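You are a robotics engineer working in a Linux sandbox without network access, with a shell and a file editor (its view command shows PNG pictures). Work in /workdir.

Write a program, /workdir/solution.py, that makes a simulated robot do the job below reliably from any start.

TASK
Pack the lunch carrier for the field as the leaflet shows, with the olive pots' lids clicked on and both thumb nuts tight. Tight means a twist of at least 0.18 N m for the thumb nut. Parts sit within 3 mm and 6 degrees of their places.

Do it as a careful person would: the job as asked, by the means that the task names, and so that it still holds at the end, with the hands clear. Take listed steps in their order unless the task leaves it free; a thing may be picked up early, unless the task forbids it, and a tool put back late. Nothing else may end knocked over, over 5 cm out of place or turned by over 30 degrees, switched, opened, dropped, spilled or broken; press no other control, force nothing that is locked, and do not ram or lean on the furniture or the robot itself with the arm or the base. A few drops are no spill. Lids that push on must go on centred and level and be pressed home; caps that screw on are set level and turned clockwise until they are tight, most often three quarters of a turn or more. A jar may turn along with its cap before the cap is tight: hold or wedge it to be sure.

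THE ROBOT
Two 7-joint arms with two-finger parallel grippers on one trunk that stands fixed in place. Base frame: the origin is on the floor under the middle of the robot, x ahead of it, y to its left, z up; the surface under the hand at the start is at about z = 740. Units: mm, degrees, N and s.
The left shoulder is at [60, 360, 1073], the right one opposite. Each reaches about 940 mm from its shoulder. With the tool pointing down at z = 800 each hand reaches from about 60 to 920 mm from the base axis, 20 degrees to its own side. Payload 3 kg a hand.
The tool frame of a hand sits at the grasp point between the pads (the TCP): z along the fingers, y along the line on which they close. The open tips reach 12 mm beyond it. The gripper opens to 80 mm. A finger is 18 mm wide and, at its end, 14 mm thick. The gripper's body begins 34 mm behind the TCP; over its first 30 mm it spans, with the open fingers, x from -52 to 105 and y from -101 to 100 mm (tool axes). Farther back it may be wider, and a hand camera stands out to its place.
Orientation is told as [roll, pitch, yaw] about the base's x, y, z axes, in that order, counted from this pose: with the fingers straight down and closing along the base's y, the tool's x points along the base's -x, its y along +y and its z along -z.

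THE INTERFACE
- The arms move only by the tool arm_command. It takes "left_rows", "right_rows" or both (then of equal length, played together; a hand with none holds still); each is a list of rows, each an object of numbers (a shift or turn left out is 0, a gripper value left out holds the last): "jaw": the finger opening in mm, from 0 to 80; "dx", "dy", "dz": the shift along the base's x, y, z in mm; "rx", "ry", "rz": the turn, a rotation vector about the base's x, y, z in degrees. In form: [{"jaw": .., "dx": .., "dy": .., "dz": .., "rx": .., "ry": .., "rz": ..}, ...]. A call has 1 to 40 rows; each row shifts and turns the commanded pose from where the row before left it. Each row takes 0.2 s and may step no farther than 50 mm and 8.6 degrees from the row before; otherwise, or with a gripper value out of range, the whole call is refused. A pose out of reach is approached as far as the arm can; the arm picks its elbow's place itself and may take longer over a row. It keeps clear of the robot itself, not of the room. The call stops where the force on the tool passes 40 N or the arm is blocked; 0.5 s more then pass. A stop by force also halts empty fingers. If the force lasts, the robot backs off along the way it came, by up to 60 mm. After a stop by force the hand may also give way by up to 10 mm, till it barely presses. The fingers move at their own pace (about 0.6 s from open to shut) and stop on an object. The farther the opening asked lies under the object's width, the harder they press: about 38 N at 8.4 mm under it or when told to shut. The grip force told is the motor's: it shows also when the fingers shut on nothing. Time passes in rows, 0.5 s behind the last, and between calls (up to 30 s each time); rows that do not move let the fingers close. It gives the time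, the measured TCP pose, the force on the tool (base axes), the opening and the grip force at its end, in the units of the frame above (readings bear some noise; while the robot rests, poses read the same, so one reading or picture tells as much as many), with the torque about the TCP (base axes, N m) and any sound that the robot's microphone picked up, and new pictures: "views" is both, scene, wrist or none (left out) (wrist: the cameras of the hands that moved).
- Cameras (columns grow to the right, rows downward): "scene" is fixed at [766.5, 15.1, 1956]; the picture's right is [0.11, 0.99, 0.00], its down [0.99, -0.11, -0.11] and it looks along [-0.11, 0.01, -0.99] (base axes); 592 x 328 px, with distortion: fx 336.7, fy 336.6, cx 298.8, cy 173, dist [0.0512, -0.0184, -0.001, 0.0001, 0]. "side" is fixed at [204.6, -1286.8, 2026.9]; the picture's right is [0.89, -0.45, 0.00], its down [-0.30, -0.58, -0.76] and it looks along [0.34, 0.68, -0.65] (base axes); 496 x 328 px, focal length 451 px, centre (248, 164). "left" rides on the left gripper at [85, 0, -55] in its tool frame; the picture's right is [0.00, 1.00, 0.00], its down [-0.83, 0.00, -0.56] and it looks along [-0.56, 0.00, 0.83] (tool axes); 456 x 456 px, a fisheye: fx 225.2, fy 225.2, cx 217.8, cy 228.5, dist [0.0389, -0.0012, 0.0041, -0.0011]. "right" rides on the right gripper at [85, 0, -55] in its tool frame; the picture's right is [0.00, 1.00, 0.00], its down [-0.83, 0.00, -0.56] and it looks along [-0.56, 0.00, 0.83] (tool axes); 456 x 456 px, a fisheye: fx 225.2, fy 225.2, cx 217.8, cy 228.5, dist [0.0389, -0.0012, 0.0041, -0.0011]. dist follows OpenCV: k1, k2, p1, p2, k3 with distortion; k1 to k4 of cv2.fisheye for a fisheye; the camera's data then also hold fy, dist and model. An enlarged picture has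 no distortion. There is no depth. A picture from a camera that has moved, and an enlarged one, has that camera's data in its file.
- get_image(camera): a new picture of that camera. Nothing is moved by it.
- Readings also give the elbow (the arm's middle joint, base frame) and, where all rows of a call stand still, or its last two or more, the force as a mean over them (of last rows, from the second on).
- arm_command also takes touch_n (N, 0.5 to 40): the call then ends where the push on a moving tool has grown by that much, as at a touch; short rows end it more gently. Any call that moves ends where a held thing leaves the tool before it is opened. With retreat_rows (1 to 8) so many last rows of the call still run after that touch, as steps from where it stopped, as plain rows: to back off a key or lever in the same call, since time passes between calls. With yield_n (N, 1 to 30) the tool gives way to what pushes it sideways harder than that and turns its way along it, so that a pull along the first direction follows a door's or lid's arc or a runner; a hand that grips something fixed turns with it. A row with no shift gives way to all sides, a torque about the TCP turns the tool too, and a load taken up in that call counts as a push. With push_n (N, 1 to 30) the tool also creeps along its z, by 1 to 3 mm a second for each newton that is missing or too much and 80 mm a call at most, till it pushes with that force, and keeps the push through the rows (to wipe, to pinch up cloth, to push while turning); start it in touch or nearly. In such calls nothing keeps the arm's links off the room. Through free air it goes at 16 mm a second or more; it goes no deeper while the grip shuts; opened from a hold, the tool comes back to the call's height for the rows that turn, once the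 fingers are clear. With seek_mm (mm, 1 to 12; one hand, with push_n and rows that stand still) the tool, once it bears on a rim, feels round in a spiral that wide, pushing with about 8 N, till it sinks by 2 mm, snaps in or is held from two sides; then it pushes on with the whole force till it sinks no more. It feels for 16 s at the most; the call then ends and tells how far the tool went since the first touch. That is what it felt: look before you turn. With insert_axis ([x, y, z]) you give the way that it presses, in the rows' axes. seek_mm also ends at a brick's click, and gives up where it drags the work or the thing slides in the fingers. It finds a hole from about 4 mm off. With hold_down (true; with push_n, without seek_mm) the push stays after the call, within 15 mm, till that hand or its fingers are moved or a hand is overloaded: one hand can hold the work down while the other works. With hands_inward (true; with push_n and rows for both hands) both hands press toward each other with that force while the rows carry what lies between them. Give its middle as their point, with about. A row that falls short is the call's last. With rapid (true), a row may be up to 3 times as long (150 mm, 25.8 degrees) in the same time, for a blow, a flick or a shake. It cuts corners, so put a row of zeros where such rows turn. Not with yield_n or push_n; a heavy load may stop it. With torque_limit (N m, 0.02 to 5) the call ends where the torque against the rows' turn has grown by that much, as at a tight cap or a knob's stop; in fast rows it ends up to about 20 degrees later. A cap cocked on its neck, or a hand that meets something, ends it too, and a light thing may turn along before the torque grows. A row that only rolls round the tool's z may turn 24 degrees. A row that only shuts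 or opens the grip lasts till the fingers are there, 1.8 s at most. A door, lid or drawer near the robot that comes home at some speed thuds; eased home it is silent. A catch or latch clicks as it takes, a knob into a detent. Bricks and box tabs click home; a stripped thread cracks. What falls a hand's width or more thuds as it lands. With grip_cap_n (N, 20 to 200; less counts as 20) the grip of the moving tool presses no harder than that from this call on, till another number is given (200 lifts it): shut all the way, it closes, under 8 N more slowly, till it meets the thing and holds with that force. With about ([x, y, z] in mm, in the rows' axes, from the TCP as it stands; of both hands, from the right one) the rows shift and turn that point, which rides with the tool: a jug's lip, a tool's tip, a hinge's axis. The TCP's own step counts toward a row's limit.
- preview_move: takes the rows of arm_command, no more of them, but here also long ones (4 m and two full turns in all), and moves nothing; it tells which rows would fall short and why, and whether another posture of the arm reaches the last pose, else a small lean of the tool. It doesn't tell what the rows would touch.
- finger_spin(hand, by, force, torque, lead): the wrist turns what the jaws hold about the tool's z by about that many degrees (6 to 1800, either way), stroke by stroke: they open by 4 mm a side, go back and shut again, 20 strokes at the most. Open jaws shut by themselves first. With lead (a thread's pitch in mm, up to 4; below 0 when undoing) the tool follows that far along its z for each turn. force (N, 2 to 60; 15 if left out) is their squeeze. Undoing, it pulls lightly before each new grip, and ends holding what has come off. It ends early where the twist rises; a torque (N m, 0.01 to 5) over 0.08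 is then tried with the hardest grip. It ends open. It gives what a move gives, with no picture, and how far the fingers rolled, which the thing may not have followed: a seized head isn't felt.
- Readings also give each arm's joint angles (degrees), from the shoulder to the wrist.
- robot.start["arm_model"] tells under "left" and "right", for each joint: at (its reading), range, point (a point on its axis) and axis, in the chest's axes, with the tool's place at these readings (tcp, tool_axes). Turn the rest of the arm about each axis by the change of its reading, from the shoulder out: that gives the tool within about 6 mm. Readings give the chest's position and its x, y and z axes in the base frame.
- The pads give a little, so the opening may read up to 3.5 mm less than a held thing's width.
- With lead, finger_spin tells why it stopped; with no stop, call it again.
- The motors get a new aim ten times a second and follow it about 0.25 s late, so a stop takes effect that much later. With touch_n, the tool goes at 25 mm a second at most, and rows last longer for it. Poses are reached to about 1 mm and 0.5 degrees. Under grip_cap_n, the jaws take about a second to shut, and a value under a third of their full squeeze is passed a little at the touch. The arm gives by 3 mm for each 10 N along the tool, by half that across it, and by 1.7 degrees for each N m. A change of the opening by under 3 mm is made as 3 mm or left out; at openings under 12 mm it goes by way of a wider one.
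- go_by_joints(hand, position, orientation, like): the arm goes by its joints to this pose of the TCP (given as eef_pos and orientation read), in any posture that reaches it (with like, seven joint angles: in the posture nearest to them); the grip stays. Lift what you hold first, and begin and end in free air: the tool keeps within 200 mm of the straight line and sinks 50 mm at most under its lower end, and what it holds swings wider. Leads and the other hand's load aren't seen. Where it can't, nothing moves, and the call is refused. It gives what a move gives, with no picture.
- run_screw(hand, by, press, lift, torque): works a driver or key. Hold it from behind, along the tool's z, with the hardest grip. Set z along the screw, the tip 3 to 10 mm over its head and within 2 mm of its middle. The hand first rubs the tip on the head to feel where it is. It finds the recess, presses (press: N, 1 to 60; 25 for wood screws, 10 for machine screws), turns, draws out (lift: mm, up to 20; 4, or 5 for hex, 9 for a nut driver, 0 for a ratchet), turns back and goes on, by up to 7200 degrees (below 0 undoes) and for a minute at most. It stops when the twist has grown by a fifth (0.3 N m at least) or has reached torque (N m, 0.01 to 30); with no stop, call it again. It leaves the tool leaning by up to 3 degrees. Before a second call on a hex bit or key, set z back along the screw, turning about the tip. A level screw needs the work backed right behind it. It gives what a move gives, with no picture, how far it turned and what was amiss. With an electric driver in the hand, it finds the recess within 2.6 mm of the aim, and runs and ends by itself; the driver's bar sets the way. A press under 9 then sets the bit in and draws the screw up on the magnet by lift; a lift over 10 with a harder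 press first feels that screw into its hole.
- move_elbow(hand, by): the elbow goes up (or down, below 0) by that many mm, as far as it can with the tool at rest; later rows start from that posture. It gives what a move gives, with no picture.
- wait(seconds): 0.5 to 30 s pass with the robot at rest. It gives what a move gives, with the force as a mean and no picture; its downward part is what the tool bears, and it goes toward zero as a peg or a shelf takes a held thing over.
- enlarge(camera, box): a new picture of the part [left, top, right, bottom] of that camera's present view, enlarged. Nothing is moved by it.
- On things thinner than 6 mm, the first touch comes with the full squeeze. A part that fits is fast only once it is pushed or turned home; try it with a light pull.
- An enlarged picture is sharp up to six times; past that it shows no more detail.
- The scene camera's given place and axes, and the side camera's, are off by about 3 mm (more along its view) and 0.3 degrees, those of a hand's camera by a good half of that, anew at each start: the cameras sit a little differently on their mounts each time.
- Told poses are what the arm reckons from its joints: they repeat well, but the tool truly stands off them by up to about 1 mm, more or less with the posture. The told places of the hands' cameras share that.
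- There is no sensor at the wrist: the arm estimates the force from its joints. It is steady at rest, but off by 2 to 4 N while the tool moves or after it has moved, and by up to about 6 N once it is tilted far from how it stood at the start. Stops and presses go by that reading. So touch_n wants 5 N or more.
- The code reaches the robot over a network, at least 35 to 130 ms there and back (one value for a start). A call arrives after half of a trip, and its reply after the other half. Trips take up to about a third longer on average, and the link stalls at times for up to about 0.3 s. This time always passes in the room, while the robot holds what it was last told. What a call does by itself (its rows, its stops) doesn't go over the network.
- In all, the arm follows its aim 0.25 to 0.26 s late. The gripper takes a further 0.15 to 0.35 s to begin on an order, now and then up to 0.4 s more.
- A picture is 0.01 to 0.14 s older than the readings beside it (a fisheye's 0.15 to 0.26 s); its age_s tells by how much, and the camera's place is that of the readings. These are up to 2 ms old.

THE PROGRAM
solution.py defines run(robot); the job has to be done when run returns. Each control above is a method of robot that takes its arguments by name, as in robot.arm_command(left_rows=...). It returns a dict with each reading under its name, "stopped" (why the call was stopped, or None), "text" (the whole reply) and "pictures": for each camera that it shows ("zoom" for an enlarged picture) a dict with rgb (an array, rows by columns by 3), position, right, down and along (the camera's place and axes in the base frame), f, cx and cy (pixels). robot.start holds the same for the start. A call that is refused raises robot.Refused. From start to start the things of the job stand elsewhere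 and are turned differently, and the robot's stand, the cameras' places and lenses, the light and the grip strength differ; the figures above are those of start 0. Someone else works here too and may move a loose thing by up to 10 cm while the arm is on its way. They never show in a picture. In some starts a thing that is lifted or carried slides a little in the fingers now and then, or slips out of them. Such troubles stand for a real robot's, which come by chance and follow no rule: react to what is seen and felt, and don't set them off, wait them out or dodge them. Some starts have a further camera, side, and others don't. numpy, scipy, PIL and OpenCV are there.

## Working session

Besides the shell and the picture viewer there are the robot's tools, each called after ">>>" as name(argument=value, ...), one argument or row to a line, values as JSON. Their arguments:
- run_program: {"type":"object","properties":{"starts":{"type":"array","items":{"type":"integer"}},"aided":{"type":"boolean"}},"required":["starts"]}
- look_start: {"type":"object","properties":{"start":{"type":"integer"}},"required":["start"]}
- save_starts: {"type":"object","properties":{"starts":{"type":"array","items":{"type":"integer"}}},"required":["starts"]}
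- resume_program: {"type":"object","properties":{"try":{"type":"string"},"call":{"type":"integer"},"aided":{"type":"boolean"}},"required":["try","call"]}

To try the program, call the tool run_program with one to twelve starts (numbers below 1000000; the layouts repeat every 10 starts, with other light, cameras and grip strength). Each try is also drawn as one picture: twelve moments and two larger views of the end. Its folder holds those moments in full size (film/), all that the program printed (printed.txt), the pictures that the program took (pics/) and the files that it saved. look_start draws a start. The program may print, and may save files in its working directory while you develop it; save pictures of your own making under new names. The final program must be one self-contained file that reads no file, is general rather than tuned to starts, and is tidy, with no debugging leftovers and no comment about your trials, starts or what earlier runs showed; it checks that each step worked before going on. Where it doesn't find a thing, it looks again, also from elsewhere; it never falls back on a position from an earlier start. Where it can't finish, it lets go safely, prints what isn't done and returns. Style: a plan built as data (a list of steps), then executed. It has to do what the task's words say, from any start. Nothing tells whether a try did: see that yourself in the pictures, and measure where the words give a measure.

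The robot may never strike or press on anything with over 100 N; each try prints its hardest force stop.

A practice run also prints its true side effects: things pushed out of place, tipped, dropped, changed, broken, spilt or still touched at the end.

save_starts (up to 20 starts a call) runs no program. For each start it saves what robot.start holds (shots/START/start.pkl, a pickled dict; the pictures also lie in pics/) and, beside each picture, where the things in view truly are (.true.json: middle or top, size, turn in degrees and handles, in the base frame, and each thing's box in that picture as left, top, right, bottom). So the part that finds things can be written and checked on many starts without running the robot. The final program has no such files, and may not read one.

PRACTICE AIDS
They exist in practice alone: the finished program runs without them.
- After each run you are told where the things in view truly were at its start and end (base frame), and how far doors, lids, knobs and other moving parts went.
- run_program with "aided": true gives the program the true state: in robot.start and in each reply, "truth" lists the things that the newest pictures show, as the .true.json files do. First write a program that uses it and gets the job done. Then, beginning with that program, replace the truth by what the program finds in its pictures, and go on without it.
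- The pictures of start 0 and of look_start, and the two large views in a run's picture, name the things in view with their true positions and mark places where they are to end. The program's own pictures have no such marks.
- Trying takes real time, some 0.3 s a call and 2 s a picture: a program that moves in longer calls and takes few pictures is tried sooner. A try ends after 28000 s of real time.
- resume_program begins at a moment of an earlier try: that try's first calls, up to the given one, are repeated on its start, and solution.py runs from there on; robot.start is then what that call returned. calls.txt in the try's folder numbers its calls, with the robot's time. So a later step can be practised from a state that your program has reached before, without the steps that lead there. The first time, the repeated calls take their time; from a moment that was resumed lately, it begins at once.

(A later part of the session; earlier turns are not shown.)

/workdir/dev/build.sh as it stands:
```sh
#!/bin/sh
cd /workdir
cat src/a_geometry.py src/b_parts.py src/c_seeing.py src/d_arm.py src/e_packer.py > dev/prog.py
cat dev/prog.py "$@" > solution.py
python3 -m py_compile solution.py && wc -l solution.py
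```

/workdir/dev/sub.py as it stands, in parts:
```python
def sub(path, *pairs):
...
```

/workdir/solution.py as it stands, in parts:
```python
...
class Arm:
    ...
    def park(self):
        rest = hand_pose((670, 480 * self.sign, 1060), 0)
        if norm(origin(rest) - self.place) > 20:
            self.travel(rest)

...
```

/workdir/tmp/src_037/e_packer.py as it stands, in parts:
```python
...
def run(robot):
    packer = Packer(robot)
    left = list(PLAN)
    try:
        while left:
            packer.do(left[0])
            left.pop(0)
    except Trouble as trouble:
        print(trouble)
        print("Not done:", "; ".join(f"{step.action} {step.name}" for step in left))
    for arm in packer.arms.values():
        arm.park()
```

View /workdir/tmp/m.png

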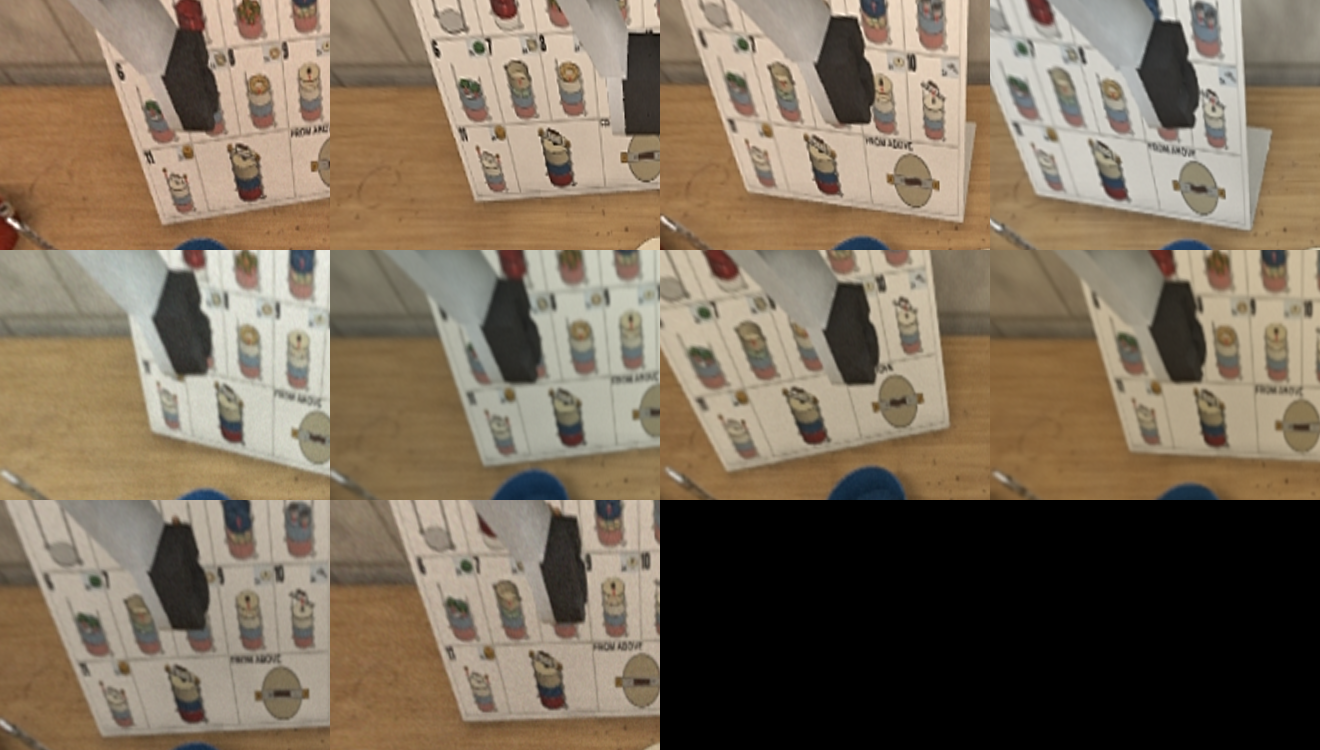

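```bash
cd /workdir/dev && python3 - <<'E'
from sub import sub
sub('e_packer.py',("""    for arm in packer.arms.values():
        arm.park()
""","""    for arm in packer.arms.values():
        with suppress(Trouble, robot.Refused):
            arm.park()
"""))
E
cd /workdir && dev/build.sh && (python3 -m pyflakes solution.py 2>&1 | head); awk 'length>130' solution.py | wc -l; tail -18 solution.py
```

```text
1316 solution.py
python3.13: No module named pyflakes
3
                if any(arm.try_torque() > TIGHT for _ in range(7)):
                    return arm.rise()
        raise Trouble("the nut doesn't get tight")


def run(robot):
    packer = Packer(robot)
    left = list(PLAN)
    try:
        while left:
            packer.do(left[0])
            left.pop(0)
    except Trouble as trouble:
        print(trouble)
        print("Not done:", "; ".join(f"{step.action} {step.name}" for step in left))
    for arm in packer.arms.values():
        with suppress(Trouble, robot.Refused):
            arm.park()
```

>>> run_program(
  starts=[76,77,78,79,80,81,82,83,84,85,86,87],
)

```text
start 76: the program ran to its end; ended at 1919 s after 799 calls; force stops 0; side effects: none; picture: runs/038_start76/film.png
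truly, at the start (base frame, mm): carrier frame middle [810.0, 20.0, 835.0], turned -90.0 degrees; red lunch tin middle [823.0, 232.0, 767.0], turned -88.0 degrees; stuffed pepper middle [689.0, 281.0, 759.0], turned -82.0 degrees; stuffed pepper middle [598.0, 270.0, 759.0], turned -71.0 degrees; stuffed pepper middle [592.0, 199.0, 759.0], turned -43.0 degrees; stuffed pepper middle [601.0, 98.0, 759.0], turned -9.0 degrees; blue lunch tin middle [851.0, -192.0, 767.0], turned -89.0 degrees; olive pot middle [604.0, -209.0, 754.0], turned -86.0 degrees; olive pot middle [700.0, -206.0, 754.0], turned -87.0 degrees; cream lunch tin middle [859.0, 417.0, 767.0], turned 3.0 degrees; sesame bread ring middle [634.0, -65.0, 752.0], turned -72.0 degrees; carrier lid middle [824.0, -415.0, 751.0], turned -99.0 degrees; carrier handle middle [699.0, 127.0, 761.0], turned -78.0 degrees; olive pot lid middle [615.0, -280.0, 745.0], turned -90.0 degrees; olive pot lid middle [704.0, -290.0, 745.0], turned -83.0 degrees; thumb nut middle [696.0, -414.0, 746.0], turned -97.0 degrees
truly, at the end (base frame, mm): carrier frame middle [776.0, 3.0, 835.0], turned -91.0 degrees; red lunch tin middle [776.0, 4.0, 772.0], turned -91.0 degrees; stuffed pepper middle [750.0, -23.0, 771.0], turned -103.0 degrees; stuffed pepper middle [751.0, 30.0, 771.0], turned -87.0 degrees; stuffed pepper middle [802.0, 30.0, 771.0], turned -53.0 degrees; stuffed pepper middle [801.0, -23.0, 771.0], turned -10.0 degrees; blue lunch tin middle [776.0, 3.0, 822.0], turned -91.0 degrees; olive pot middle [776.0, -29.0, 816.0], turned -78.0 degrees; olive pot middle [775.0, 34.0, 816.0], turned -72.0 degrees; cream lunch tin middle [777.0, 3.0, 872.0], turned -91.0 degrees; sesame bread ring middle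 [779.0, 3.0, 864.0], turned -95.0 degrees; carrier lid middle [777.0, 4.0, 906.0], turned -54.0 degrees; carrier handle middle [777.0, 3.0, 938.0], turned -91.0 degrees; olive pot lid middle [775.0, 34.0, 828.0], turned -71.0 degrees; olive pot lid middle [776.0, -29.0, 828.0], turned -64.0 degrees; thumb nut middle [775.0, -76.0, 928.0], turned -100.0 degrees
put left pot's lid: the pot lid has been moved

start 77: the program ran to its end; ended at 1214 s after 648 calls; force stops 0; side effects: none; picture: runs/038_start77/film.png
truly, at the start (base frame, mm): carrier frame middle [810.0, 20.0, 835.0], turned -90.0 degrees; red lunch tin middle [826.0, 219.0, 767.0], turned -89.0 degrees; stuffed pepper middle [625.0, 384.0, 759.0], turned -108.0 degrees; stuffed pepper middle [616.0, 295.0, 759.0], turned -65.0 degrees; stuffed pepper middle [632.0, 211.0, 759.0], turned -38.0 degrees; stuffed pepper middle [588.0, 98.0, 759.0], turned -7.0 degrees; blue lunch tin middle [830.0, -180.0, 767.0], turned -90.0 degrees; olive pot middle [626.0, -202.0, 754.0], turned -94.0 degrees; olive pot middle [700.0, -191.0, 754.0], turned -84.0 degrees; cream lunch tin middle [836.0, 402.0, 767.0], turned -6.0 degrees; sesame bread ring middle [617.0, -82.0, 752.0], turned -108.0 degrees; carrier lid middle [819.0, -391.0, 751.0], turned -98.0 degrees; carrier handle middle [700.0, 151.0, 761.0], turned -89.0 degrees; olive pot lid middle [620.0, -291.0, 745.0], turned -92.0 degrees; olive pot lid middle [700.0, -280.0, 745.0], turned -90.0 degrees; thumb nut middle [654.0, -414.0, 746.0], turned -87.0 degrees
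truly, at the end (base frame, mm): carrier frame middle [777.0, 2.0, 835.0], turned -88.0 degrees; red lunch tin middle [777.0, 2.0, 772.0], turned -88.0 degrees; stuffed pepper middle [749.0, 27.0, 771.0], turned -136.0 degrees; stuffed pepper middle [752.0, -24.0, 771.0], turned -88.0 degrees; stuffed pepper middle [803.0, 28.0, 771.0], turned -46.0 degrees; stuffed pepper middle [804.0, -23.0, 771.0], turned -9.0 degrees; blue lunch tin middle [778.0, 2.0, 822.0], turned -88.0 degrees; olive pot middle [779.0, -30.0, 816.0], turned -87.0 degrees; olive pot middle [775.0, 32.0, 816.0], turned -42.0 degrees; cream lunch tin middle [778.0, 2.0, 872.0], turned -88.0 degrees; sesame bread ring middle [776.0, 2.0, 864.0], turned -99.0 degrees; carrier lid middle [778.0, 3.0, 906.0], turned -55.0 degrees; carrier handle middle [778.0, 2.0, 938.0], turned -88.0 degrees; olive pot lid middle [779.0, -30.0, 828.0], turned -75.0 degrees; olive pot lid middle [775.0, 32.0, 828.0], turned -68.0 degrees; thumb nut middle [654.0, -414.0, 746.0], turned -87.0 degrees
put left nut: the right arm doesn't reach [571. 225. 988.]
letting go: the right arm doesn't reach [572. 225. 988.]
letting go: the right arm doesn't reach [572. 225. 988.]
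letting go: the right arm doesn't reach [572. 225. 988.]
put left nut: the right arm doesn't reach [572. 225. 988.]
letting go: the right arm doesn't reach [572. 225. 988.]
letting go: the right arm doesn't reach [572. 225. 988.]
letting go: the right arm doesn't reach [572. 225. 988.]
put left nut: the right arm doesn't reach [572. 225. 988.]
letting go: the right arm doesn't reach [572. 225. 988.]
letting go: the right arm doesn't reach [572. 225. 988.]
letting go: the right arm doesn't reach [572. 225. 988.]
put left nut: the right arm doesn't reach [572. 225. 988.]
letting go: the right arm doesn't reach [572. 225. 988.]
letting go: the right arm doesn't reach [572. 225. 988.]
letting go: the right arm doesn't reach [572. 225. 988.]
put left nut: the right arm doesn't reach [572. 225. 988.]
letting go: the right arm doesn't reach [572. 225. 988.]
letting go: the right arm doesn't reach [572. 225. 988.]
letting go: the right arm doesn't reach [572. 225. 988.]
put left nut: the right arm doesn't reach [572. 225. 988.]
letting go: the right arm doesn't reach [572. 225. 988.]
letting go: the right arm doesn't reach [572. 225. 988.]
letting go: the right arm doesn't reach [572. 225. 988.]
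put left nut: the right arm doesn't reach [572. 225. 988.]
letting go: the right arm doesn't reach [572. 225. 988.]
letting go: the right arm doesn't reach [572. 225. 988.]
letting go: the right arm doesn't reach [572. 225. 988.]
put left nut: the right arm doesn't reach [572. 225. 988.]
letting go: the right arm doesn't reach [572. 225. 988.]
letting go: the right arm doesn't reach [572. 225. 988.]
letting go: the right arm doesn't reach [572. 225. 988.]
gave up on: put left nut
Not done: put left nut; tighten left nut; put right nut; tighten right nut

start 78: the program ran to its end; ended at 1922 s after 810 calls; force stops 0; side effects: none; picture: runs/038_start78/film.png
truly, at the start (base frame, mm): carrier frame middle [810.0, 20.0, 835.0], turned -90.0 degrees; red lunch tin middle [850.0, 239.0, 767.0], turned -105.0 degrees; stuffed pepper middle [581.0, 349.0, 759.0], turned -68.0 degrees; stuffed pepper middle [685.0, 327.0, 759.0], turned -92.0 degrees; stuffed pepper middle [642.0, 201.0, 759.0], turned -18.0 degrees; stuffed pepper middle [656.0, 118.0, 759.0], turned -3.0 degrees; blue lunch tin middle [815.0, -180.0, 767.0], turned -90.0 degrees; olive pot middle [620.0, -189.0, 754.0], turned -116.0 degrees; olive pot middle [693.0, -177.0, 754.0], turned -92.0 degrees; cream lunch tin middle [854.0, 439.0, 767.0], turned -1.0 degrees; sesame bread ring middle [630.0, -59.0, 752.0], turned -105.0 degrees; carrier lid middle [812.0, -395.0, 751.0], turned -92.0 degrees; carrier handle middle [707.0, 122.0, 761.0], turned -91.0 degrees; olive pot lid middle [584.0, -268.0, 745.0], turned -89.0 degrees; olive pot lid middle [675.0, -272.0, 745.0], turned -81.0 degrees; thumb nut middle [604.0, -370.0, 746.0], turned -114.0 degrees
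truly, at the end (base frame, mm): carrier frame middle [779.0, 6.0, 835.0], turned -90.0 degrees; red lunch tin middle [779.0, 6.0, 772.0], turned -89.0 degrees; stuffed pepper middle [753.0, 32.0, 771.0], turned -92.0 degrees; stuffed pepper middle [753.0, -19.0, 771.0], turned -122.0 degrees; stuffed pepper middle [805.0, 34.0, 771.0], turned -27.0 degrees; stuffed pepper middle [806.0, -19.0, 771.0], turned -7.0 degrees; blue lunch tin middle [780.0, 6.0, 822.0], turned -90.0 degrees; olive pot middle [780.0, -26.0, 816.0], turned -111.0 degrees; olive pot middle [780.0, 38.0, 816.0], turned -67.0 degrees; cream lunch tin middle [780.0, 6.0, 872.0], turned -90.0 degrees; sesame bread ring middle [781.0, 8.0, 864.0], turned -104.0 degrees; carrier lid middle [781.0, 7.0, 906.0], turned -52.0 degrees; carrier handle middle [780.0, 7.0, 938.0], turned -90.0 degrees; olive pot lid middle [780.0, -26.0, 828.0], turned -78.0 degrees; olive pot lid middle [780.0, 38.0, 828.0], turned -60.0 degrees; thumb nut middle [779.0, 85.0, 928.0], turned -75.0 degrees

start 79: the program ran to its end; ended at 2019 s after 851 calls; force stops 0; side effects: none; picture: runs/038_start79/film.png
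truly, at the start (base frame, mm): carrier frame middle [824.0, 20.0, 835.0], turned -91.0 degrees; red lunch tin middle [830.0, 220.0, 767.0], turned -90.0 degrees; stuffed pepper middle [616.0, 360.0, 759.0], turned -78.0 degrees; stuffed pepper middle [586.0, 289.0, 759.0], turned -58.0 degrees; stuffed pepper middle [587.0, 206.0, 759.0], turned -29.0 degrees; stuffed pepper middle [592.0, 106.0, 759.0], turned -55.0 degrees; blue lunch tin middle [823.0, -191.0, 767.0], turned -92.0 degrees; olive pot middle [594.0, -184.0, 754.0], turned -66.0 degrees; olive pot middle [687.0, -193.0, 754.0], turned -96.0 degrees; cream lunch tin middle [847.0, 437.0, 767.0], turned 34.0 degrees; sesame bread ring middle [661.0, -37.0, 752.0], turned -75.0 degrees; carrier lid middle [842.0, -400.0, 751.0], turned -83.0 degrees; carrier handle middle [694.0, 163.0, 761.0], turned -77.0 degrees; olive pot lid middle [600.0, -293.0, 745.0], turned -57.0 degrees; olive pot lid middle [692.0, -267.0, 745.0], turned -93.0 degrees; thumb nut middle [645.0, -375.0, 746.0], turned -105.0 degrees
truly, at the end (base frame, mm): carrier frame middle [784.0, 6.0, 835.0], turned -89.0 degrees; red lunch tin middle [784.0, 6.0, 772.0], turned -88.0 degrees; stuffed pepper middle [759.0, 31.0, 771.0], turned -107.0 degrees; stuffed pepper middle [760.0, -20.0, 771.0], turned -82.0 degrees; stuffed pepper middle [809.0, 33.0, 771.0], turned -38.0 degrees; stuffed pepper middle [811.0, -19.0, 771.0], turned -58.0 degrees; blue lunch tin middle [784.0, 6.0, 822.0], turned -89.0 degrees; olive pot middle [785.0, -26.0, 816.0], turned -60.0 degrees; olive pot middle [783.0, 37.0, 816.0], turned -86.0 degrees; cream lunch tin middle [785.0, 6.0, 872.0], turned -89.0 degrees; sesame bread ring middle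 [786.0, 7.0, 864.0], turned -77.0 degrees; carrier lid middle [786.0, 7.0, 906.0], turned -52.0 degrees; carrier handle middle [784.0, 6.0, 938.0], turned -89.0 degrees; olive pot lid middle [785.0, -26.0, 828.0], turned -40.0 degrees; olive pot lid middle [783.0, 37.0, 828.0], turned -72.0 degrees; thumb nut middle [786.0, -73.0, 928.0], turned -96.0 degrees
put bread: the bread has been moved

start 80: the program ran to its end; ended at 1944 s after 824 calls; force stops 0; side effects: none; picture: runs/038_start80/film.png
truly, at the start (base frame, mm): carrier frame middle [810.0, 20.0, 835.0], turned -90.0 degrees; red lunch tin middle [911.0, 245.0, 767.0], turned -75.0 degrees; stuffed pepper middle [596.0, 341.0, 759.0], turned -81.0 degrees; stuffed pepper middle [594.0, 273.0, 759.0], turned -66.0 degrees; stuffed pepper middle [615.0, 200.0, 759.0], turned -50.0 degrees; stuffed pepper middle [697.0, 73.0, 759.0], turned -11.0 degrees; blue lunch tin middle [819.0, -183.0, 767.0], turned -94.0 degrees; olive pot middle [623.0, -159.0, 754.0], turned -91.0 degrees; olive pot middle [705.0, -142.0, 754.0], turned -98.0 degrees; cream lunch tin middle [784.0, 453.0, 767.0], turned 1.0 degrees; sesame bread ring middle [639.0, -29.0, 752.0], turned -78.0 degrees; carrier lid middle [821.0, -373.0, 751.0], turned -99.0 degrees; carrier handle middle [741.0, 219.0, 761.0], turned -64.0 degrees; olive pot lid middle [605.0, -294.0, 745.0], turned -93.0 degrees; olive pot lid middle [688.0, -289.0, 745.0], turned -112.0 degrees; thumb nut middle [607.0, -391.0, 746.0], turned -78.0 degrees
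truly, at the end (base frame, mm): carrier frame middle [780.0, 6.0, 835.0], turned -89.0 degrees; red lunch tin middle [780.0, 7.0, 772.0], turned -89.0 degrees; stuffed pepper middle [755.0, 33.0, 771.0], turned -105.0 degrees; stuffed pepper middle [756.0, -19.0, 771.0], turned -110.0 degrees; stuffed pepper middle [806.0, 33.0, 771.0], turned -59.0 degrees; stuffed pepper middle [807.0, -20.0, 771.0], turned -15.0 degrees; blue lunch tin middle [780.0, 6.0, 822.0], turned -89.0 degrees; olive pot middle [781.0, -26.0, 816.0], turned -86.0 degrees; olive pot middle [781.0, 37.0, 816.0], turned -88.0 degrees; cream lunch tin middle [781.0, 6.0, 872.0], turned -89.0 degrees; sesame bread ring middle [783.0, 6.0, 864.0], turned -63.0 degrees; carrier lid middle [782.0, 7.0, 906.0], turned -54.0 degrees; carrier handle middle [780.0, 7.0, 938.0], turned -90.0 degrees; olive pot lid middle [781.0, -26.0, 828.0], turned -72.0 degrees; olive pot lid middle [781.0, 37.0, 828.0], turned -71.0 degrees; thumb nut middle [781.0, -73.0, 928.0], turned -54.0 degrees
put near right pepper: the pepper has left the fingers

start 81: the program ran to its end; ended at 1920 s after 809 calls; force stops 0; side effects: none; picture: runs/038_start81/film.png
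truly, at the start (base frame, mm): carrier frame middle [792.0, 19.0, 835.0], turned -90.0 degrees; red lunch tin middle [891.0, 228.0, 767.0], turned -90.0 degrees; stuffed pepper middle [709.0, 301.0, 759.0], turned -55.0 degrees; stuffed pepper middle [635.0, 285.0, 759.0], turned -104.0 degrees; stuffed pepper middle [582.0, 211.0, 759.0], turned -40.0 degrees; stuffed pepper middle [634.0, 97.0, 759.0], turned -32.0 degrees; blue lunch tin middle [819.0, -190.0, 767.0], turned -90.0 degrees; olive pot middle [635.0, -177.0, 754.0], turned -87.0 degrees; olive pot middle [704.0, -181.0, 754.0], turned -94.0 degrees; cream lunch tin middle [806.0, 446.0, 767.0], turned 20.0 degrees; sesame bread ring middle [646.0, -71.0, 752.0], turned -86.0 degrees; carrier lid middle [854.0, -396.0, 751.0], turned -79.0 degrees; carrier handle middle [700.0, 140.0, 761.0], turned -90.0 degrees; olive pot lid middle [611.0, -271.0, 745.0], turned -55.0 degrees; olive pot lid middle [703.0, -259.0, 745.0], turned -94.0 degrees; thumb nut middle [607.0, -344.0, 746.0], turned -110.0 degrees
truly, at the end (base frame, mm): carrier frame middle [776.0, 0.0, 835.0], turned -91.0 degrees; red lunch tin middle [776.0, 0.0, 772.0], turned -91.0 degrees; stuffed pepper middle [750.0, -26.0, 771.0], turned -80.0 degrees; stuffed pepper middle [750.0, 26.0, 771.0], turned -124.0 degrees; stuffed pepper middle [802.0, 26.0, 771.0], turned -50.0 degrees; stuffed pepper middle [801.0, -26.0, 771.0], turned -37.0 degrees; blue lunch tin middle [776.0, 0.0, 822.0], turned -90.0 degrees; olive pot middle [776.0, -32.0, 816.0], turned -83.0 degrees; olive pot middle [777.0, 32.0, 816.0], turned -115.0 degrees; cream lunch tin middle [777.0, 0.0, 872.0], turned -91.0 degrees; sesame bread ring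 middle [776.0, 0.0, 864.0], turned -100.0 degrees; carrier lid middle [777.0, -1.0, 906.0], turned -39.0 degrees; carrier handle middle [775.0, -1.0, 938.0], turned -91.0 degrees; olive pot lid middle [776.0, -32.0, 828.0], turned -41.0 degrees; olive pot lid middle [777.0, 32.0, 828.0], turned -75.0 degrees; thumb nut middle [775.0, -79.0, 928.0], turned -105.0 degrees

start 82: the program ran to its end; ended at 1915 s after 779 calls; force stops 0; side effects: none; picture: runs/038_start82/film.png
truly, at the start (base frame, mm): carrier frame middle [810.0, 20.0, 835.0], turned -90.0 degrees; red lunch tin middle [852.0, 233.0, 767.0], turned -81.0 degrees; stuffed pepper middle [609.0, 353.0, 759.0], turned -105.0 degrees; stuffed pepper middle [620.0, 273.0, 759.0], turned -85.0 degrees; stuffed pepper middle [611.0, 205.0, 759.0], turned -53.0 degrees; stuffed pepper middle [591.0, 97.0, 759.0], turned -62.0 degrees; blue lunch tin middle [821.0, -187.0, 767.0], turned -95.0 degrees; olive pot middle [598.0, -140.0, 754.0], turned -92.0 degrees; olive pot middle [667.0, -187.0, 754.0], turned -102.0 degrees; cream lunch tin middle [800.0, 452.0, 767.0], turned 24.0 degrees; sesame bread ring middle [618.0, -17.0, 752.0], turned -77.0 degrees; carrier lid middle [832.0, -388.0, 751.0], turned -102.0 degrees; carrier handle middle [710.0, 165.0, 761.0], turned -95.0 degrees; olive pot lid middle [585.0, -273.0, 745.0], turned -94.0 degrees; olive pot lid middle [667.0, -280.0, 745.0], turned -76.0 degrees; thumb nut middle [614.0, -369.0, 746.0], turned -107.0 degrees
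truly, at the end (base frame, mm): carrier frame middle [777.0, 1.0, 835.0], turned -90.0 degrees; red lunch tin middle [777.0, 1.0, 772.0], turned -90.0 degrees; stuffed pepper middle [750.0, 27.0, 771.0], turned -130.0 degrees; stuffed pepper middle [751.0, -24.0, 771.0], turned -105.0 degrees; stuffed pepper middle [802.0, 27.0, 771.0], turned -63.0 degrees; stuffed pepper middle [804.0, -24.0, 771.0], turned -62.0 degrees; blue lunch tin middle [777.0, 1.0, 822.0], turned -90.0 degrees; olive pot middle [777.0, -30.0, 816.0], turned -93.0 degrees; olive pot middle [777.0, 32.0, 816.0], turned -88.0 degrees; cream lunch tin middle [778.0, 1.0, 872.0], turned -90.0 degrees; sesame bread ring middle [778.0, 1.0, 864.0], turned -68.0 degrees; carrier lid middle [779.0, 1.0, 906.0], turned -62.0 degrees; carrier handle middle [777.0, 2.0, 938.0], turned -90.0 degrees; olive pot lid middle [777.0, -30.0, 828.0], turned -80.0 degrees; olive pot lid middle [777.0, 32.0, 828.0], turned -46.0 degrees; thumb nut middle [777.0, -78.0, 928.0], turned -105.0 degrees
put right pot's lid: the pot lid has been moved

start 83: the program ran to its end; ended at 1913 s after 797 calls; force stops 0; side effects: none; picture: runs/038_start83/film.png
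truly, at the start (base frame, mm): carrier frame middle [810.0, 20.0, 835.0], turned -90.0 degrees; red lunch tin middle [816.0, 222.0, 767.0], turned -88.0 degrees; stuffed pepper middle [666.0, 391.0, 759.0], turned -69.0 degrees; stuffed pepper middle [604.0, 282.0, 759.0], turned -31.0 degrees; stuffed pepper middle [696.0, 285.0, 759.0], turned -55.0 degrees; stuffed pepper middle [610.0, 135.0, 759.0], turned -61.0 degrees; blue lunch tin middle [819.0, -182.0, 767.0], turned -88.0 degrees; olive pot middle [620.0, -208.0, 754.0], turned -96.0 degrees; olive pot middle [697.0, -189.0, 754.0], turned -96.0 degrees; cream lunch tin middle [815.0, 455.0, 767.0], turned 8.0 degrees; sesame bread ring middle [658.0, -61.0, 752.0], turned -60.0 degrees; carrier lid middle [838.0, -392.0, 751.0], turned -87.0 degrees; carrier handle middle [683.0, 135.0, 761.0], turned -95.0 degrees; olive pot lid middle [603.0, -310.0, 745.0], turned -98.0 degrees; olive pot lid middle [684.0, -292.0, 745.0], turned -83.0 degrees; thumb nut middle [637.0, -426.0, 746.0], turned -122.0 degrees
truly, at the end (base frame, mm): carrier frame middle [779.0, 5.0, 835.0], turned -90.0 degrees; red lunch tin middle [778.0, 5.0, 772.0], turned -89.0 degrees; stuffed pepper middle [753.0, 31.0, 771.0], turned -98.0 degrees; stuffed pepper middle [754.0, -21.0, 771.0], turned -55.0 degrees; stuffed pepper middle [804.0, 31.0, 771.0], turned -74.0 degrees; stuffed pepper middle [804.0, -20.0, 771.0], turned -65.0 degrees; blue lunch tin middle [779.0, 6.0, 822.0], turned -89.0 degrees; olive pot middle [780.0, -25.0, 816.0], turned -89.0 degrees; olive pot middle [778.0, 37.0, 816.0], turned -71.0 degrees; cream lunch tin middle [780.0, 5.0, 872.0], turned -90.0 degrees; sesame bread ring middle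 [780.0, 6.0, 864.0], turned -75.0 degrees; carrier lid middle [781.0, 6.0, 906.0], turned -47.0 degrees; carrier handle middle [779.0, 5.0, 938.0], turned -90.0 degrees; olive pot lid middle [780.0, -25.0, 828.0], turned -83.0 degrees; thumb nut middle [779.0, -74.0, 928.0], turned -106.0 degrees; thumb nut middle [779.0, 84.0, 928.0], turned -60.0 degrees

start 84: the program ran to its end; ended at 2250 s after 977 calls; force stops 0; side effects: none; picture: runs/038_start84/film.png
truly, at the start (base frame, mm): carrier frame middle [811.0, 20.0, 835.0], turned -92.0 degrees; red lunch tin middle [803.0, 230.0, 767.0], turned -89.0 degrees; stuffed pepper middle [644.0, 360.0, 759.0], turned -63.0 degrees; stuffed pepper middle [606.0, 291.0, 759.0], turned -78.0 degrees; stuffed pepper middle [624.0, 222.0, 759.0], turned -23.0 degrees; stuffed pepper middle [606.0, 144.0, 759.0], turned -30.0 degrees; blue lunch tin middle [819.0, -191.0, 767.0], turned -88.0 degrees; olive pot middle [601.0, -173.0, 754.0], turned -62.0 degrees; olive pot middle [700.0, -204.0, 754.0], turned -83.0 degrees; cream lunch tin middle [797.0, 435.0, 767.0], turned -16.0 degrees; sesame bread ring middle [654.0, -45.0, 752.0], turned -117.0 degrees; carrier lid middle [819.0, -373.0, 751.0], turned -88.0 degrees; carrier handle middle [687.0, 176.0, 761.0], turned -93.0 degrees; olive pot lid middle [592.0, -314.0, 745.0], turned -94.0 degrees; olive pot lid middle [703.0, -291.0, 745.0], turned -93.0 degrees; thumb nut middle [715.0, -421.0, 746.0], turned -88.0 degrees
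truly, at the end (base frame, mm): carrier frame middle [779.0, 3.0, 835.0], turned -93.0 degrees; red lunch tin middle [779.0, 4.0, 772.0], turned -92.0 degrees; stuffed pepper middle [753.0, 32.0, 771.0], turned -90.0 degrees; stuffed pepper middle [752.0, -21.0, 771.0], turned -101.0 degrees; stuffed pepper middle [806.0, 29.0, 771.0], turned -35.0 degrees; stuffed pepper middle [805.0, -23.0, 771.0], turned -37.0 degrees; blue lunch tin middle [779.0, 3.0, 822.0], turned -92.0 degrees; olive pot middle [778.0, -27.0, 816.0], turned -60.0 degrees; olive pot middle [781.0, 35.0, 816.0], turned -70.0 degrees; cream lunch tin middle [780.0, 4.0, 872.0], turned -93.0 degrees; sesame bread ring middle [781.0, 4.0, 864.0], turned -111.0 degrees; carrier lid middle [779.0, 5.0, 906.0], turned -46.0 degrees; carrier handle middle [779.0, 3.0, 938.0], turned -93.0 degrees; olive pot lid middle [778.0, -27.0, 828.0], turned -77.0 degrees; olive pot lid middle [781.0, 35.0, 828.0], turned -70.0 degrees; thumb nut middle [775.0, -76.0, 928.0], turned -51.0 degrees
put left nut: the thumb nut has left the fingers
put right nut: the thumb nut has left the fingers
put right nut: the thumb nut has left the fingers
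put right nut: the thumb nut doesn't go into its seat

start 85: the program ran to its end; ended at 1377 s after 756 calls; force stops 0; side effects: none; picture: runs/038_start85/film.png
truly, at the start (base frame, mm): carrier frame middle [810.0, 20.0, 835.0], turned -90.0 degrees; red lunch tin middle [846.0, 258.0, 767.0], turned -85.0 degrees; stuffed pepper middle [630.0, 368.0, 759.0], turned -96.0 degrees; stuffed pepper middle [600.0, 299.0, 759.0], turned -102.0 degrees; stuffed pepper middle [692.0, 299.0, 759.0], turned -72.0 degrees; stuffed pepper middle [630.0, 137.0, 759.0], turned -48.0 degrees; blue lunch tin middle [848.0, -185.0, 767.0], turned -88.0 degrees; olive pot middle [631.0, -198.0, 754.0], turned -91.0 degrees; olive pot middle [732.0, -204.0, 754.0], turned -107.0 degrees; cream lunch tin middle [789.0, 454.0, 767.0], turned 10.0 degrees; sesame bread ring middle [660.0, -50.0, 752.0], turned -105.0 degrees; carrier lid middle [802.0, -393.0, 751.0], turned -89.0 degrees; carrier handle middle [700.0, 131.0, 761.0], turned -81.0 degrees; olive pot lid middle [599.0, -290.0, 745.0], turned -99.0 degrees; olive pot lid middle [688.0, -298.0, 745.0], turned -89.0 degrees; thumb nut middle [635.0, -412.0, 746.0], turned -109.0 degrees
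truly, at the end (base frame, mm): carrier frame middle [776.0, 4.0, 835.0], turned -90.0 degrees; red lunch tin middle [776.0, 5.0, 772.0], turned -90.0 degrees; stuffed pepper middle [751.0, -21.0, 771.0], turned -126.0 degrees; stuffed pepper middle [802.0, -21.0, 771.0], turned -53.0 degrees; blue lunch tin middle [777.0, 5.0, 822.0], turned -90.0 degrees; olive pot middle [778.0, -26.0, 816.0], turned -85.0 degrees; olive pot middle [777.0, 37.0, 816.0], turned -58.0 degrees; cream lunch tin middle [777.0, 4.0, 872.0], turned -90.0 degrees; sesame bread ring middle [776.0, 5.0, 864.0], turned -125.0 degrees; carrier lid middle [778.0, 4.0, 906.0], turned -49.0 degrees; carrier handle middle [692.0, 80.0, 761.0], turned -94.0 degrees; olive pot lid middle [778.0, -26.0, 828.0], turned -84.0 degrees; olive pot lid middle [777.0, 37.0, 828.0], turned -63.0 degrees; thumb nut middle [635.0, -412.0, 746.0], turned -109.0 degrees; thumb nut middle [620.0, -353.0, 746.0], turned -85.0 degrees
put left pot: the olive pot has left the fingers
put left pot: the olive pot doesn't go into its seat
put handle: there is no room to handle the handle
put handle: there is no room to handle the handle
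put handle: there is no room to handle the handle
put handle: there is no room to handle the handle
put handle: there is no room to handle the handle
put handle: there is no room to handle the handle
put handle: there is no room to handle the handle
put handle: there is no room to handle the handle
gave up on: put handle
Not done: put handle; put left nut; tighten left nut; put right nut; tighten right nut

start 86: the program ran to its end; ended at 2169 s after 956 calls; force stops 0; side effects: none; picture: runs/038_start86/film.png
truly, at the start (base frame, mm): carrier frame middle [810.0, 20.0, 835.0], turned -90.0 degrees; red lunch tin middle [823.0, 232.0, 767.0], turned -88.0 degrees; stuffed pepper middle [689.0, 281.0, 759.0], turned -82.0 degrees; stuffed pepper middle [598.0, 270.0, 759.0], turned -71.0 degrees; stuffed pepper middle [592.0, 199.0, 759.0], turned -43.0 degrees; stuffed pepper middle [601.0, 98.0, 759.0], turned -9.0 degrees; blue lunch tin middle [851.0, -192.0, 767.0], turned -89.0 degrees; olive pot middle [604.0, -209.0, 754.0], turned -86.0 degrees; olive pot middle [700.0, -206.0, 754.0], turned -87.0 degrees; cream lunch tin middle [859.0, 417.0, 767.0], turned 3.0 degrees; sesame bread ring middle [634.0, -65.0, 752.0], turned -72.0 degrees; carrier lid middle [824.0, -415.0, 751.0], turned -99.0 degrees; carrier handle middle [699.0, 127.0, 761.0], turned -78.0 degrees; olive pot lid middle [615.0, -280.0, 745.0], turned -90.0 degrees; olive pot lid middle [704.0, -290.0, 745.0], turned -83.0 degrees; thumb nut middle [696.0, -414.0, 746.0], turned -97.0 degrees
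truly, at the end (base frame, mm): carrier frame middle [776.0, 5.0, 835.0], turned -89.0 degrees; red lunch tin middle [776.0, 5.0, 772.0], turned -89.0 degrees; stuffed pepper middle [751.0, -22.0, 771.0], turned -107.0 degrees; stuffed pepper middle [749.0, 30.0, 771.0], turned -90.0 degrees; stuffed pepper middle [802.0, 32.0, 771.0], turned -52.0 degrees; stuffed pepper middle [803.0, -21.0, 771.0], turned -12.0 degrees; blue lunch tin middle [776.0, 4.0, 822.0], turned -89.0 degrees; olive pot middle [777.0, -27.0, 816.0], turned -80.0 degrees; olive pot middle [776.0, 36.0, 816.0], turned -74.0 degrees; cream lunch tin middle [777.0, 5.0, 872.0], turned -89.0 degrees; sesame bread ring middle [778.0, 5.0, 864.0], turned -32.0 degrees; carrier lid middle [777.0, 5.0, 906.0], turned -58.0 degrees; carrier handle middle [776.0, 4.0, 938.0], turned -89.0 degrees; olive pot lid middle [777.0, -27.0, 828.0], turned -73.0 degrees; olive pot lid middle [776.0, 36.0, 828.0], turned -137.0 degrees; thumb nut middle [777.0, -74.0, 928.0], turned -82.0 degrees
put red tin: the red tin has been moved
put blue tin: the blue tin has left the fingers
put left pot's lid: the pot lid doesn't go into its seat

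start 87: the program ran to its end; ended at 1110 s after 579 calls; force stops 0; side effects: none; picture: runs/038_start87/film.png
truly, at the start (base frame, mm): carrier frame middle [810.0, 20.0, 835.0], turned -90.0 degrees; red lunch tin middle [826.0, 219.0, 767.0], turned -89.0 degrees; stuffed pepper middle [625.0, 384.0, 759.0], turned -108.0 degrees; stuffed pepper middle [616.0, 295.0, 759.0], turned -65.0 degrees; stuffed pepper middle [632.0, 211.0, 759.0], turned -38.0 degrees; stuffed pepper middle [588.0, 98.0, 759.0], turned -7.0 degrees; blue lunch tin middle [830.0, -180.0, 767.0], turned -90.0 degrees; olive pot middle [626.0, -202.0, 754.0], turned -94.0 degrees; olive pot middle [700.0, -191.0, 754.0], turned -84.0 degrees; cream lunch tin middle [836.0, 402.0, 767.0], turned -6.0 degrees; sesame bread ring middle [617.0, -82.0, 752.0], turned -108.0 degrees; carrier lid middle [819.0, -391.0, 751.0], turned -98.0 degrees; carrier handle middle [700.0, 151.0, 761.0], turned -89.0 degrees; olive pot lid middle [620.0, -291.0, 745.0], turned -92.0 degrees; olive pot lid middle [700.0, -280.0, 745.0], turned -90.0 degrees; thumb nut middle [654.0, -414.0, 746.0], turned -87.0 degrees
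truly, at the end (base frame, mm): carrier frame middle [779.0, 5.0, 835.0], turned -88.0 degrees; red lunch tin middle [778.0, 5.0, 772.0], turned -88.0 degrees; stuffed pepper middle [752.0, 30.0, 771.0], turned -133.0 degrees; stuffed pepper middle [754.0, -22.0, 771.0], turned -88.0 degrees; stuffed pepper middle [805.0, 34.0, 771.0], turned -50.0 degrees; stuffed pepper middle [806.0, -20.0, 771.0], turned -10.0 degrees; blue lunch tin middle [779.0, 4.0, 822.0], turned -89.0 degrees; olive pot middle [780.0, -27.0, 816.0], turned -87.0 degrees; olive pot middle [779.0, 36.0, 816.0], turned -43.0 degrees; cream lunch tin middle [780.0, 5.0, 872.0], turned -88.0 degrees; sesame bread ring middle [780.0, 5.0, 864.0], turned -105.0 degrees; carrier lid middle [779.0, 5.0, 906.0], turned -56.0 degrees; carrier handle middle [779.0, 5.0, 938.0], turned -88.0 degrees; olive pot lid middle [780.0, -27.0, 828.0], turned -75.0 degrees; olive pot lid middle [779.0, 36.0, 828.0], turned -48.0 degrees; thumb nut middle [654.0, -414.0, 746.0], turned -87.0 degrees
put left nut: the right arm doesn't reach [571. 223. 988.]
letting go: the right arm doesn't reach [572. 223. 988.]
letting go: the right arm doesn't reach [572. 223. 988.]
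letting go: the right arm doesn't reach [572. 223. 988.]
put left nut: the right arm doesn't reach [572. 223. 988.]
letting go: the right arm doesn't reach [572. 223. 988.]
letting go: the right arm doesn't reach [572. 223. 988.]
letting go: the right arm doesn't reach [572. 223. 988.]
put left nut: the right arm doesn't reach [572. 223. 988.]
letting go: the right arm doesn't reach [572. 223. 988.]
letting go: the right arm doesn't reach [572. 223. 988.]
letting go: the right arm doesn't reach [572. 223. 988.]
put left nut: the right arm doesn't reach [572. 223. 988.]
letting go: the right arm doesn't reach [572. 223. 988.]
letting go: the right arm doesn't reach [572. 223. 988.]
letting go: the right arm doesn't reach [572. 223. 988.]
put left nut: the right arm doesn't reach [572. 223. 988.]
letting go: the right arm doesn't reach [572. 223. 988.]
letting go: the right arm doesn't reach [572. 223. 988.]
letting go: the right arm doesn't reach [572. 223. 988.]
put left nut: the right arm doesn't reach [572. 223. 988.]
letting go: the right arm doesn't reach [572. 223. 988.]
letting go: the right arm doesn't reach [572. 223. 988.]
letting go: the right arm doesn't reach [572. 223. 988.]
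put left nut: the right arm doesn't reach [572. 223. 988.]
letting go: the right arm doesn't reach [572. 223. 988.]
letting go: the right arm doesn't reach [572. 223. 988.]
letting go: the right arm doesn't reach [572. 223. 988.]
put left nut: the right arm doesn't reach [572. 223. 988.]
letting go: the right arm doesn't reach [572. 223. 988.]
letting go: the right arm doesn't reach [572. 223. 988.]
letting go: the right arm doesn't reach [572. 223. 988.]
gave up on: put left nut
Not done: put left nut; tighten left nut; put right nut; tighten right nut
```

```bash
cd /workdir; grep -n "" runs/038_start77/calls.txt | sed -n '596,618p' | cut -c1-260; cat dev/resume.py; cat dev/debug.py | head -130
```

```text
596:596 1146.0 s get_image
597:597 1146.2 s enlarge
598:598 1148.6 s arm_command
599:599 1149.8 s arm_command
600:600 1158.4 s arm_command
601:601 1159.6 s arm_command
602:602 1159.6 s enlarge
603:603 1162.1 s arm_command
604:604 1163.3 s arm_command
605:605 1164.4 s arm_command
606:606 1165.6 s arm_command
607:607 1167.0 s arm_command
608:608 1168.2 s arm_command
609:609 1175.7 s arm_command
610:610 1176.9 s arm_command
611:611 1179.1 s arm_command
612:612 1181.8 s arm_command
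613:613 1183.2 s arm_command
614:614 1185.0 s arm_command
615:615 1186.6 s arm_command
616:616 1188.4 s arm_command
617:617 1189.2 s arm_command
618:618 1190.0 s arm_command
"""python3 dev/resume.py RUN 'step' ['stop at step'] -> builds solution.py that resumes there"""
import sys, pickle, os
run, step = sys.argv[1:3]
snap = [s for s in pickle.load(open(f'/workdir/runs/{run}/snaps.pkl', 'rb')) if s['step'] == step][0]
open('/workdir/tmp/resume_state.py', 'w').write(f"\nRESUME = {snap!r}\nSTOP_AT = {(sys.argv[3:] or [None])[0]!r}\n")
os.system('/workdir/dev/build.sh dev/debug.py tmp/resume_state.py ' + ' '.join(sys.argv[4:]))
print('try runs/' + run, 'call', snap['call'])


# ======================= debug layer
import pickle, time, traceback
np.set_printoptions(precision=2, suppress=True, linewidth=200)
LOG = []; TEXTS = []; STATE = dict(step="", calls=0, reply=None)
class Spy:
    def __init__(s, robot): s._r = robot; s.start = robot.start; s.Refused = robot.Refused
    def __getattr__(s, name):
        def call(**k):
            r = getattr(s._r, name)(**k); STATE["calls"] += 1; STATE["reply"] = r
            if name in ("enlarge", "get_image"): STATE["npic"] = STATE.get("npic", 0) + 1
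            else:
                STATE["moves"] = STATE.get("moves", 0) + 1
                TEXTS.append(f"#{STATE['calls']} {name} " + str({a: (b if not a.endswith('rows') else (len(b), {q: round(sum(x.get(q, 0) for x in b), 1) for q in ('dx', 'dy', 'dz', 'rx', 'ry', 'rz')}, b[-1].get('jaw'))) for a, b in k.items()}) + "\n" + "\n".join("    " + l for l in r["text"].splitlines() if not l.startswith("truth")))
            if name == "finger_spin": print(f"  #{STATE['calls']} spin {k['by']} {k['torque']} rolled", r.get("fingers rolled"), r.get("strokes"), r[k["hand"] + "_eef_pos"], r[k["hand"] + "_orientation"], r[k["hand"] + "_finger_gap"], r["clock"], r["stopped"])
            elif r.get("stopped"): print("    stop:", r["stopped"][:28], r["stopped"][28:][:60] if "changed by as much" not in r["stopped"] else "touch", [r[a + "_eef_pos"] for a in ("left", "right") if a + "_rows" in k or k.get("hand") == a], [r[a + "_wrist_force"] for a in ("left", "right") if a + "_rows" in k])
            for l in r["text"].splitlines():
                if l.startswith("heard") or "out of reach" in l: print("    " + l)
            return r
        return call
def truth_near(name_pose):
    t = (STATE["reply"] or {}).get("truth")
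    if not t: return ""
    t = t["things"] if isinstance(t, dict) else t
    if not t: return ""
    o = min(t, key=lambda o: norm(np.r_[o["centre"][:2], o["foot_top_z"][0]] - origin(name_pose)))
    d = origin(name_pose) - np.r_[o["centre"][:2], o["foot_top_z"][0]]
    extra = "".join(f" || frame {f['centre'][:2]} {f['yaw']}" for f in t if f["name"] == "carrier frame" and STATE["step"].startswith("tighten"))
    return (f" | err {d.round(1)} yaw {o['yaw']} tilt {o['tilt']}" if norm(d) < 25 else "") + extra
_fit = fit
def fit(pictures, outline, guess, reach, free=(0, 1), axes=None):
    found, score = _fit(pictures, outline, guess, reach, free, axes); picture = pictures[-1]
    if len(pictures) > 1 and reach == 14:
        if STATE.get("best", (0, 0))[0] == STATE["calls"] and score <= STATE["best"][1]: return found, score
        STATE["best"] = (STATE["calls"], score)
    name = [k.name for k in KINDS + (STUD, FALLEN_HANDLE) if k.outline[0] is outline[0]][0]
    d = inv(guess if axes is None else axes) @ found @ inv(guess) @ (guess if axes is None else axes)
    print(f"  #{STATE['calls']} p{STATE['npic']} {'pair' if len(pictures) > 1 else 'hand' if axes is not None else 'fit'} {name} {score:.2f} at {origin(found).round(1)} yaw {bearing(found[:3,0]):.1f} d {np.r_[origin(d), rotation_vector(d)][list(free)]}" + (truth_near(found) if name != "stud" else ""))
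    LOG.append(dict(n=STATE["calls"], npic=STATE["npic"], step=STATE["step"], name=name, edges=len(outline), camera=picture.camera, data={k: v for k, v in picture.data.items() if k != "rgb"}, first=dict(camera=pictures[0].camera, npic=STATE["npic"] - 1, data={k: v for k, v in pictures[0].data.items() if k != "rgb"}) if len(pictures) > 1 else None, guess=guess, found=found, score=score, reach=reach, free=free, axes=axes, truth=(STATE["reply"] or {}).get("truth")))
    return found, score
_cal = Arm.calibrate
def cal(self, sightings, point):
    _cal(self, sightings, point); print("  mount", origin(self.mount), rotation_vector(self.mount), self.zeros, len(sightings))
Arm.calibrate = cal
_carry = Packer.carry
def carry(self, arm, place):
    go = arm.go; t0 = time.process_time()
    def spy(*goals, **k):
        print(f"  carry {arm.held.name} cpu {time.process_time() - t0:.1f}", " ".join(str(int(origin(g)[2] - TABLE - arm.grip[2, 3])) for g in goals)); return go(*goals, **k)
    arm.go = spy
    try: _carry(self, arm, place)
    finally: del arm.go
Packer.carry = carry
SNAPS = []; RESUME = None; STOP_AT = None
def freeze(x):
    if isinstance(x, Kind): return ("Kind", x.name)
    if isinstance(x, Step): return ("Step", x.action, x.name)
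    if isinstance(x, Thing): return ("Thing", freeze(vars(x)))
    if isinstance(x, np.ndarray): return ("array", x.tolist())
    if isinstance(x, dict): return {k: freeze(v) for k, v in x.items()}
    if isinstance(x, list): return [freeze(v) for v in x]
    return x.item() if isinstance(x, np.generic) else x
def thaw(x):
    if isinstance(x, tuple) and x:
        if x[0] == "Kind": return [k for k in KINDS + (STUD, FALLEN_HANDLE) if k.name == x[1]][0]
        if x[0] == "Step": return [s for s in PLAN if (s.action, s.name) == x[1:]][0]
        if x[0] == "Thing": return Thing(**thaw(x[1]))
        if x[0] == "array": return np.array(x[1])
    if isinstance(x, dict): return {k: thaw(v) for k, v in x.items()}
    if isinstance(x, list): return [thaw(v) for v in x]
    return x
_init = Packer.__init__
def init(self, robot):
    if RESUME:
        STATE["calls"] = RESUME["call"]
        pics = {s: robot.get_image(camera=s) for s in ("left", "right")}
        robot.start = dict(robot.wait(seconds=0.5), pictures={s: p["pictures"][s] for s, p in pics.items()})
    _init(self, robot)
    if RESUME:
        vars(self).update(thaw(RESUME["state"]))
        for s, a in self.arms.items(): vars(a).update(thaw(RESUME["arms"][s])); a.read(robot.start)
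        index = [i for i, s in enumerate(PLAN) if f"{s.action} {s.name}" == RESUME["step"]][0]
        self.first = PLAN[index]
Packer.__init__ = init
_do = Packer.do
def do(self, step):
    if getattr(self, "first", None):
        if step is not self.first: return
        self.first = None
    if STOP_AT == f"{step.action} {step.name}": raise SystemError("stopped as asked")
    STATE["step"] = f"{step.action} {step.name}"; print(f"== {STATE['step']} (call {STATE['calls']})")
    SNAPS.append(dict(call=STATE["calls"], step=STATE["step"], index=[i for i, s in enumerate(PLAN) if s is step][0], state=freeze({k: v for k, v in vars(self).items() if k not in ("robot", "arms")}),
                      arms={a.side: freeze({k: v for k, v in vars(a).items() if k not in ("robot", "lens")}) for a in self.arms.values()}))
    return _do(self, step)
Packer.do = do
_choose = Packer.choose_grip
def choose_grip(self, arm, kind, grips, stations, skip=None):
    c = _choose(self, arm, kind, grips, stations, skip); pts = self.obstacles(skip)
    print("  grip", kind.name, [(arm.angles(p @ c[0]).round().tolist(), round(float(arm.clearance(p @ c[0], g, pts)), 1)) for p, (_, g) in zip(c[1:], stations)]); return c
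Packer.choose_grip = choose_grip
_refresh = Packer.refresh
def refresh(self, arm):
    old = list(self.loose); _refresh(self, arm)
    new = [t for t in self.loose if not any(o.kind is t.kind and apart(o.place, t.place) < 15 for o in old)]
    gone = [t for t in old if not any(o.kind is t.kind and apart(o.place, t.place) < 15 for o in self.loose)]
    if new or gone: print(f"  #{STATE['calls']} new", [(t.kind.name, *t.place[:2].round().astype(int).tolist()) for t in new], "gone", [(t.kind.name, *t.place[:2].round().astype(int).tolist()) for t in gone])
Packer.refresh = refresh
_lower = Arm.lower
def lower(self, height, beyond):
    z = self.place[2]; p = self.place.copy(); _lower(self, height, beyond); print(f"  lowered: left {height - (z - self.place[2]):.1f} side {(self.place - p)[:2]} F {self.force} gap {self.gap}")
Arm.lower = lower
_try = Arm.try_torque
def try_torque(self):
    t = _try(self); print(f"  TORQUE {t:.2f}"); return t
Arm.try_torque = try_torque
_run = run
def run(robot):
    t0 = time.time()
    import contextlib, io
    out = io.StringIO()
    with contextlib.redirect_stdout(out):
        try: _run(Spy(robot))
        except Exception: print(traceback.format_exc())
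    open("dbg.txt", "w").write(out.getvalue())
    print("\n".join(l[:110] for l in out.getvalue().splitlines() if l and not l.startswith(("  ", "==")))[-200:])
    open("texts.txt", "w").write("\n".join(TEXTS))
    pickle.dump(LOG, open("log.pkl", "wb")); pickle.dump(SNAPS, open("snaps.pkl", "wb"))
    print("calls", STATE["calls"], "real", int(time.time() - t0), "clock", STATE["reply"].get("clock"))
```

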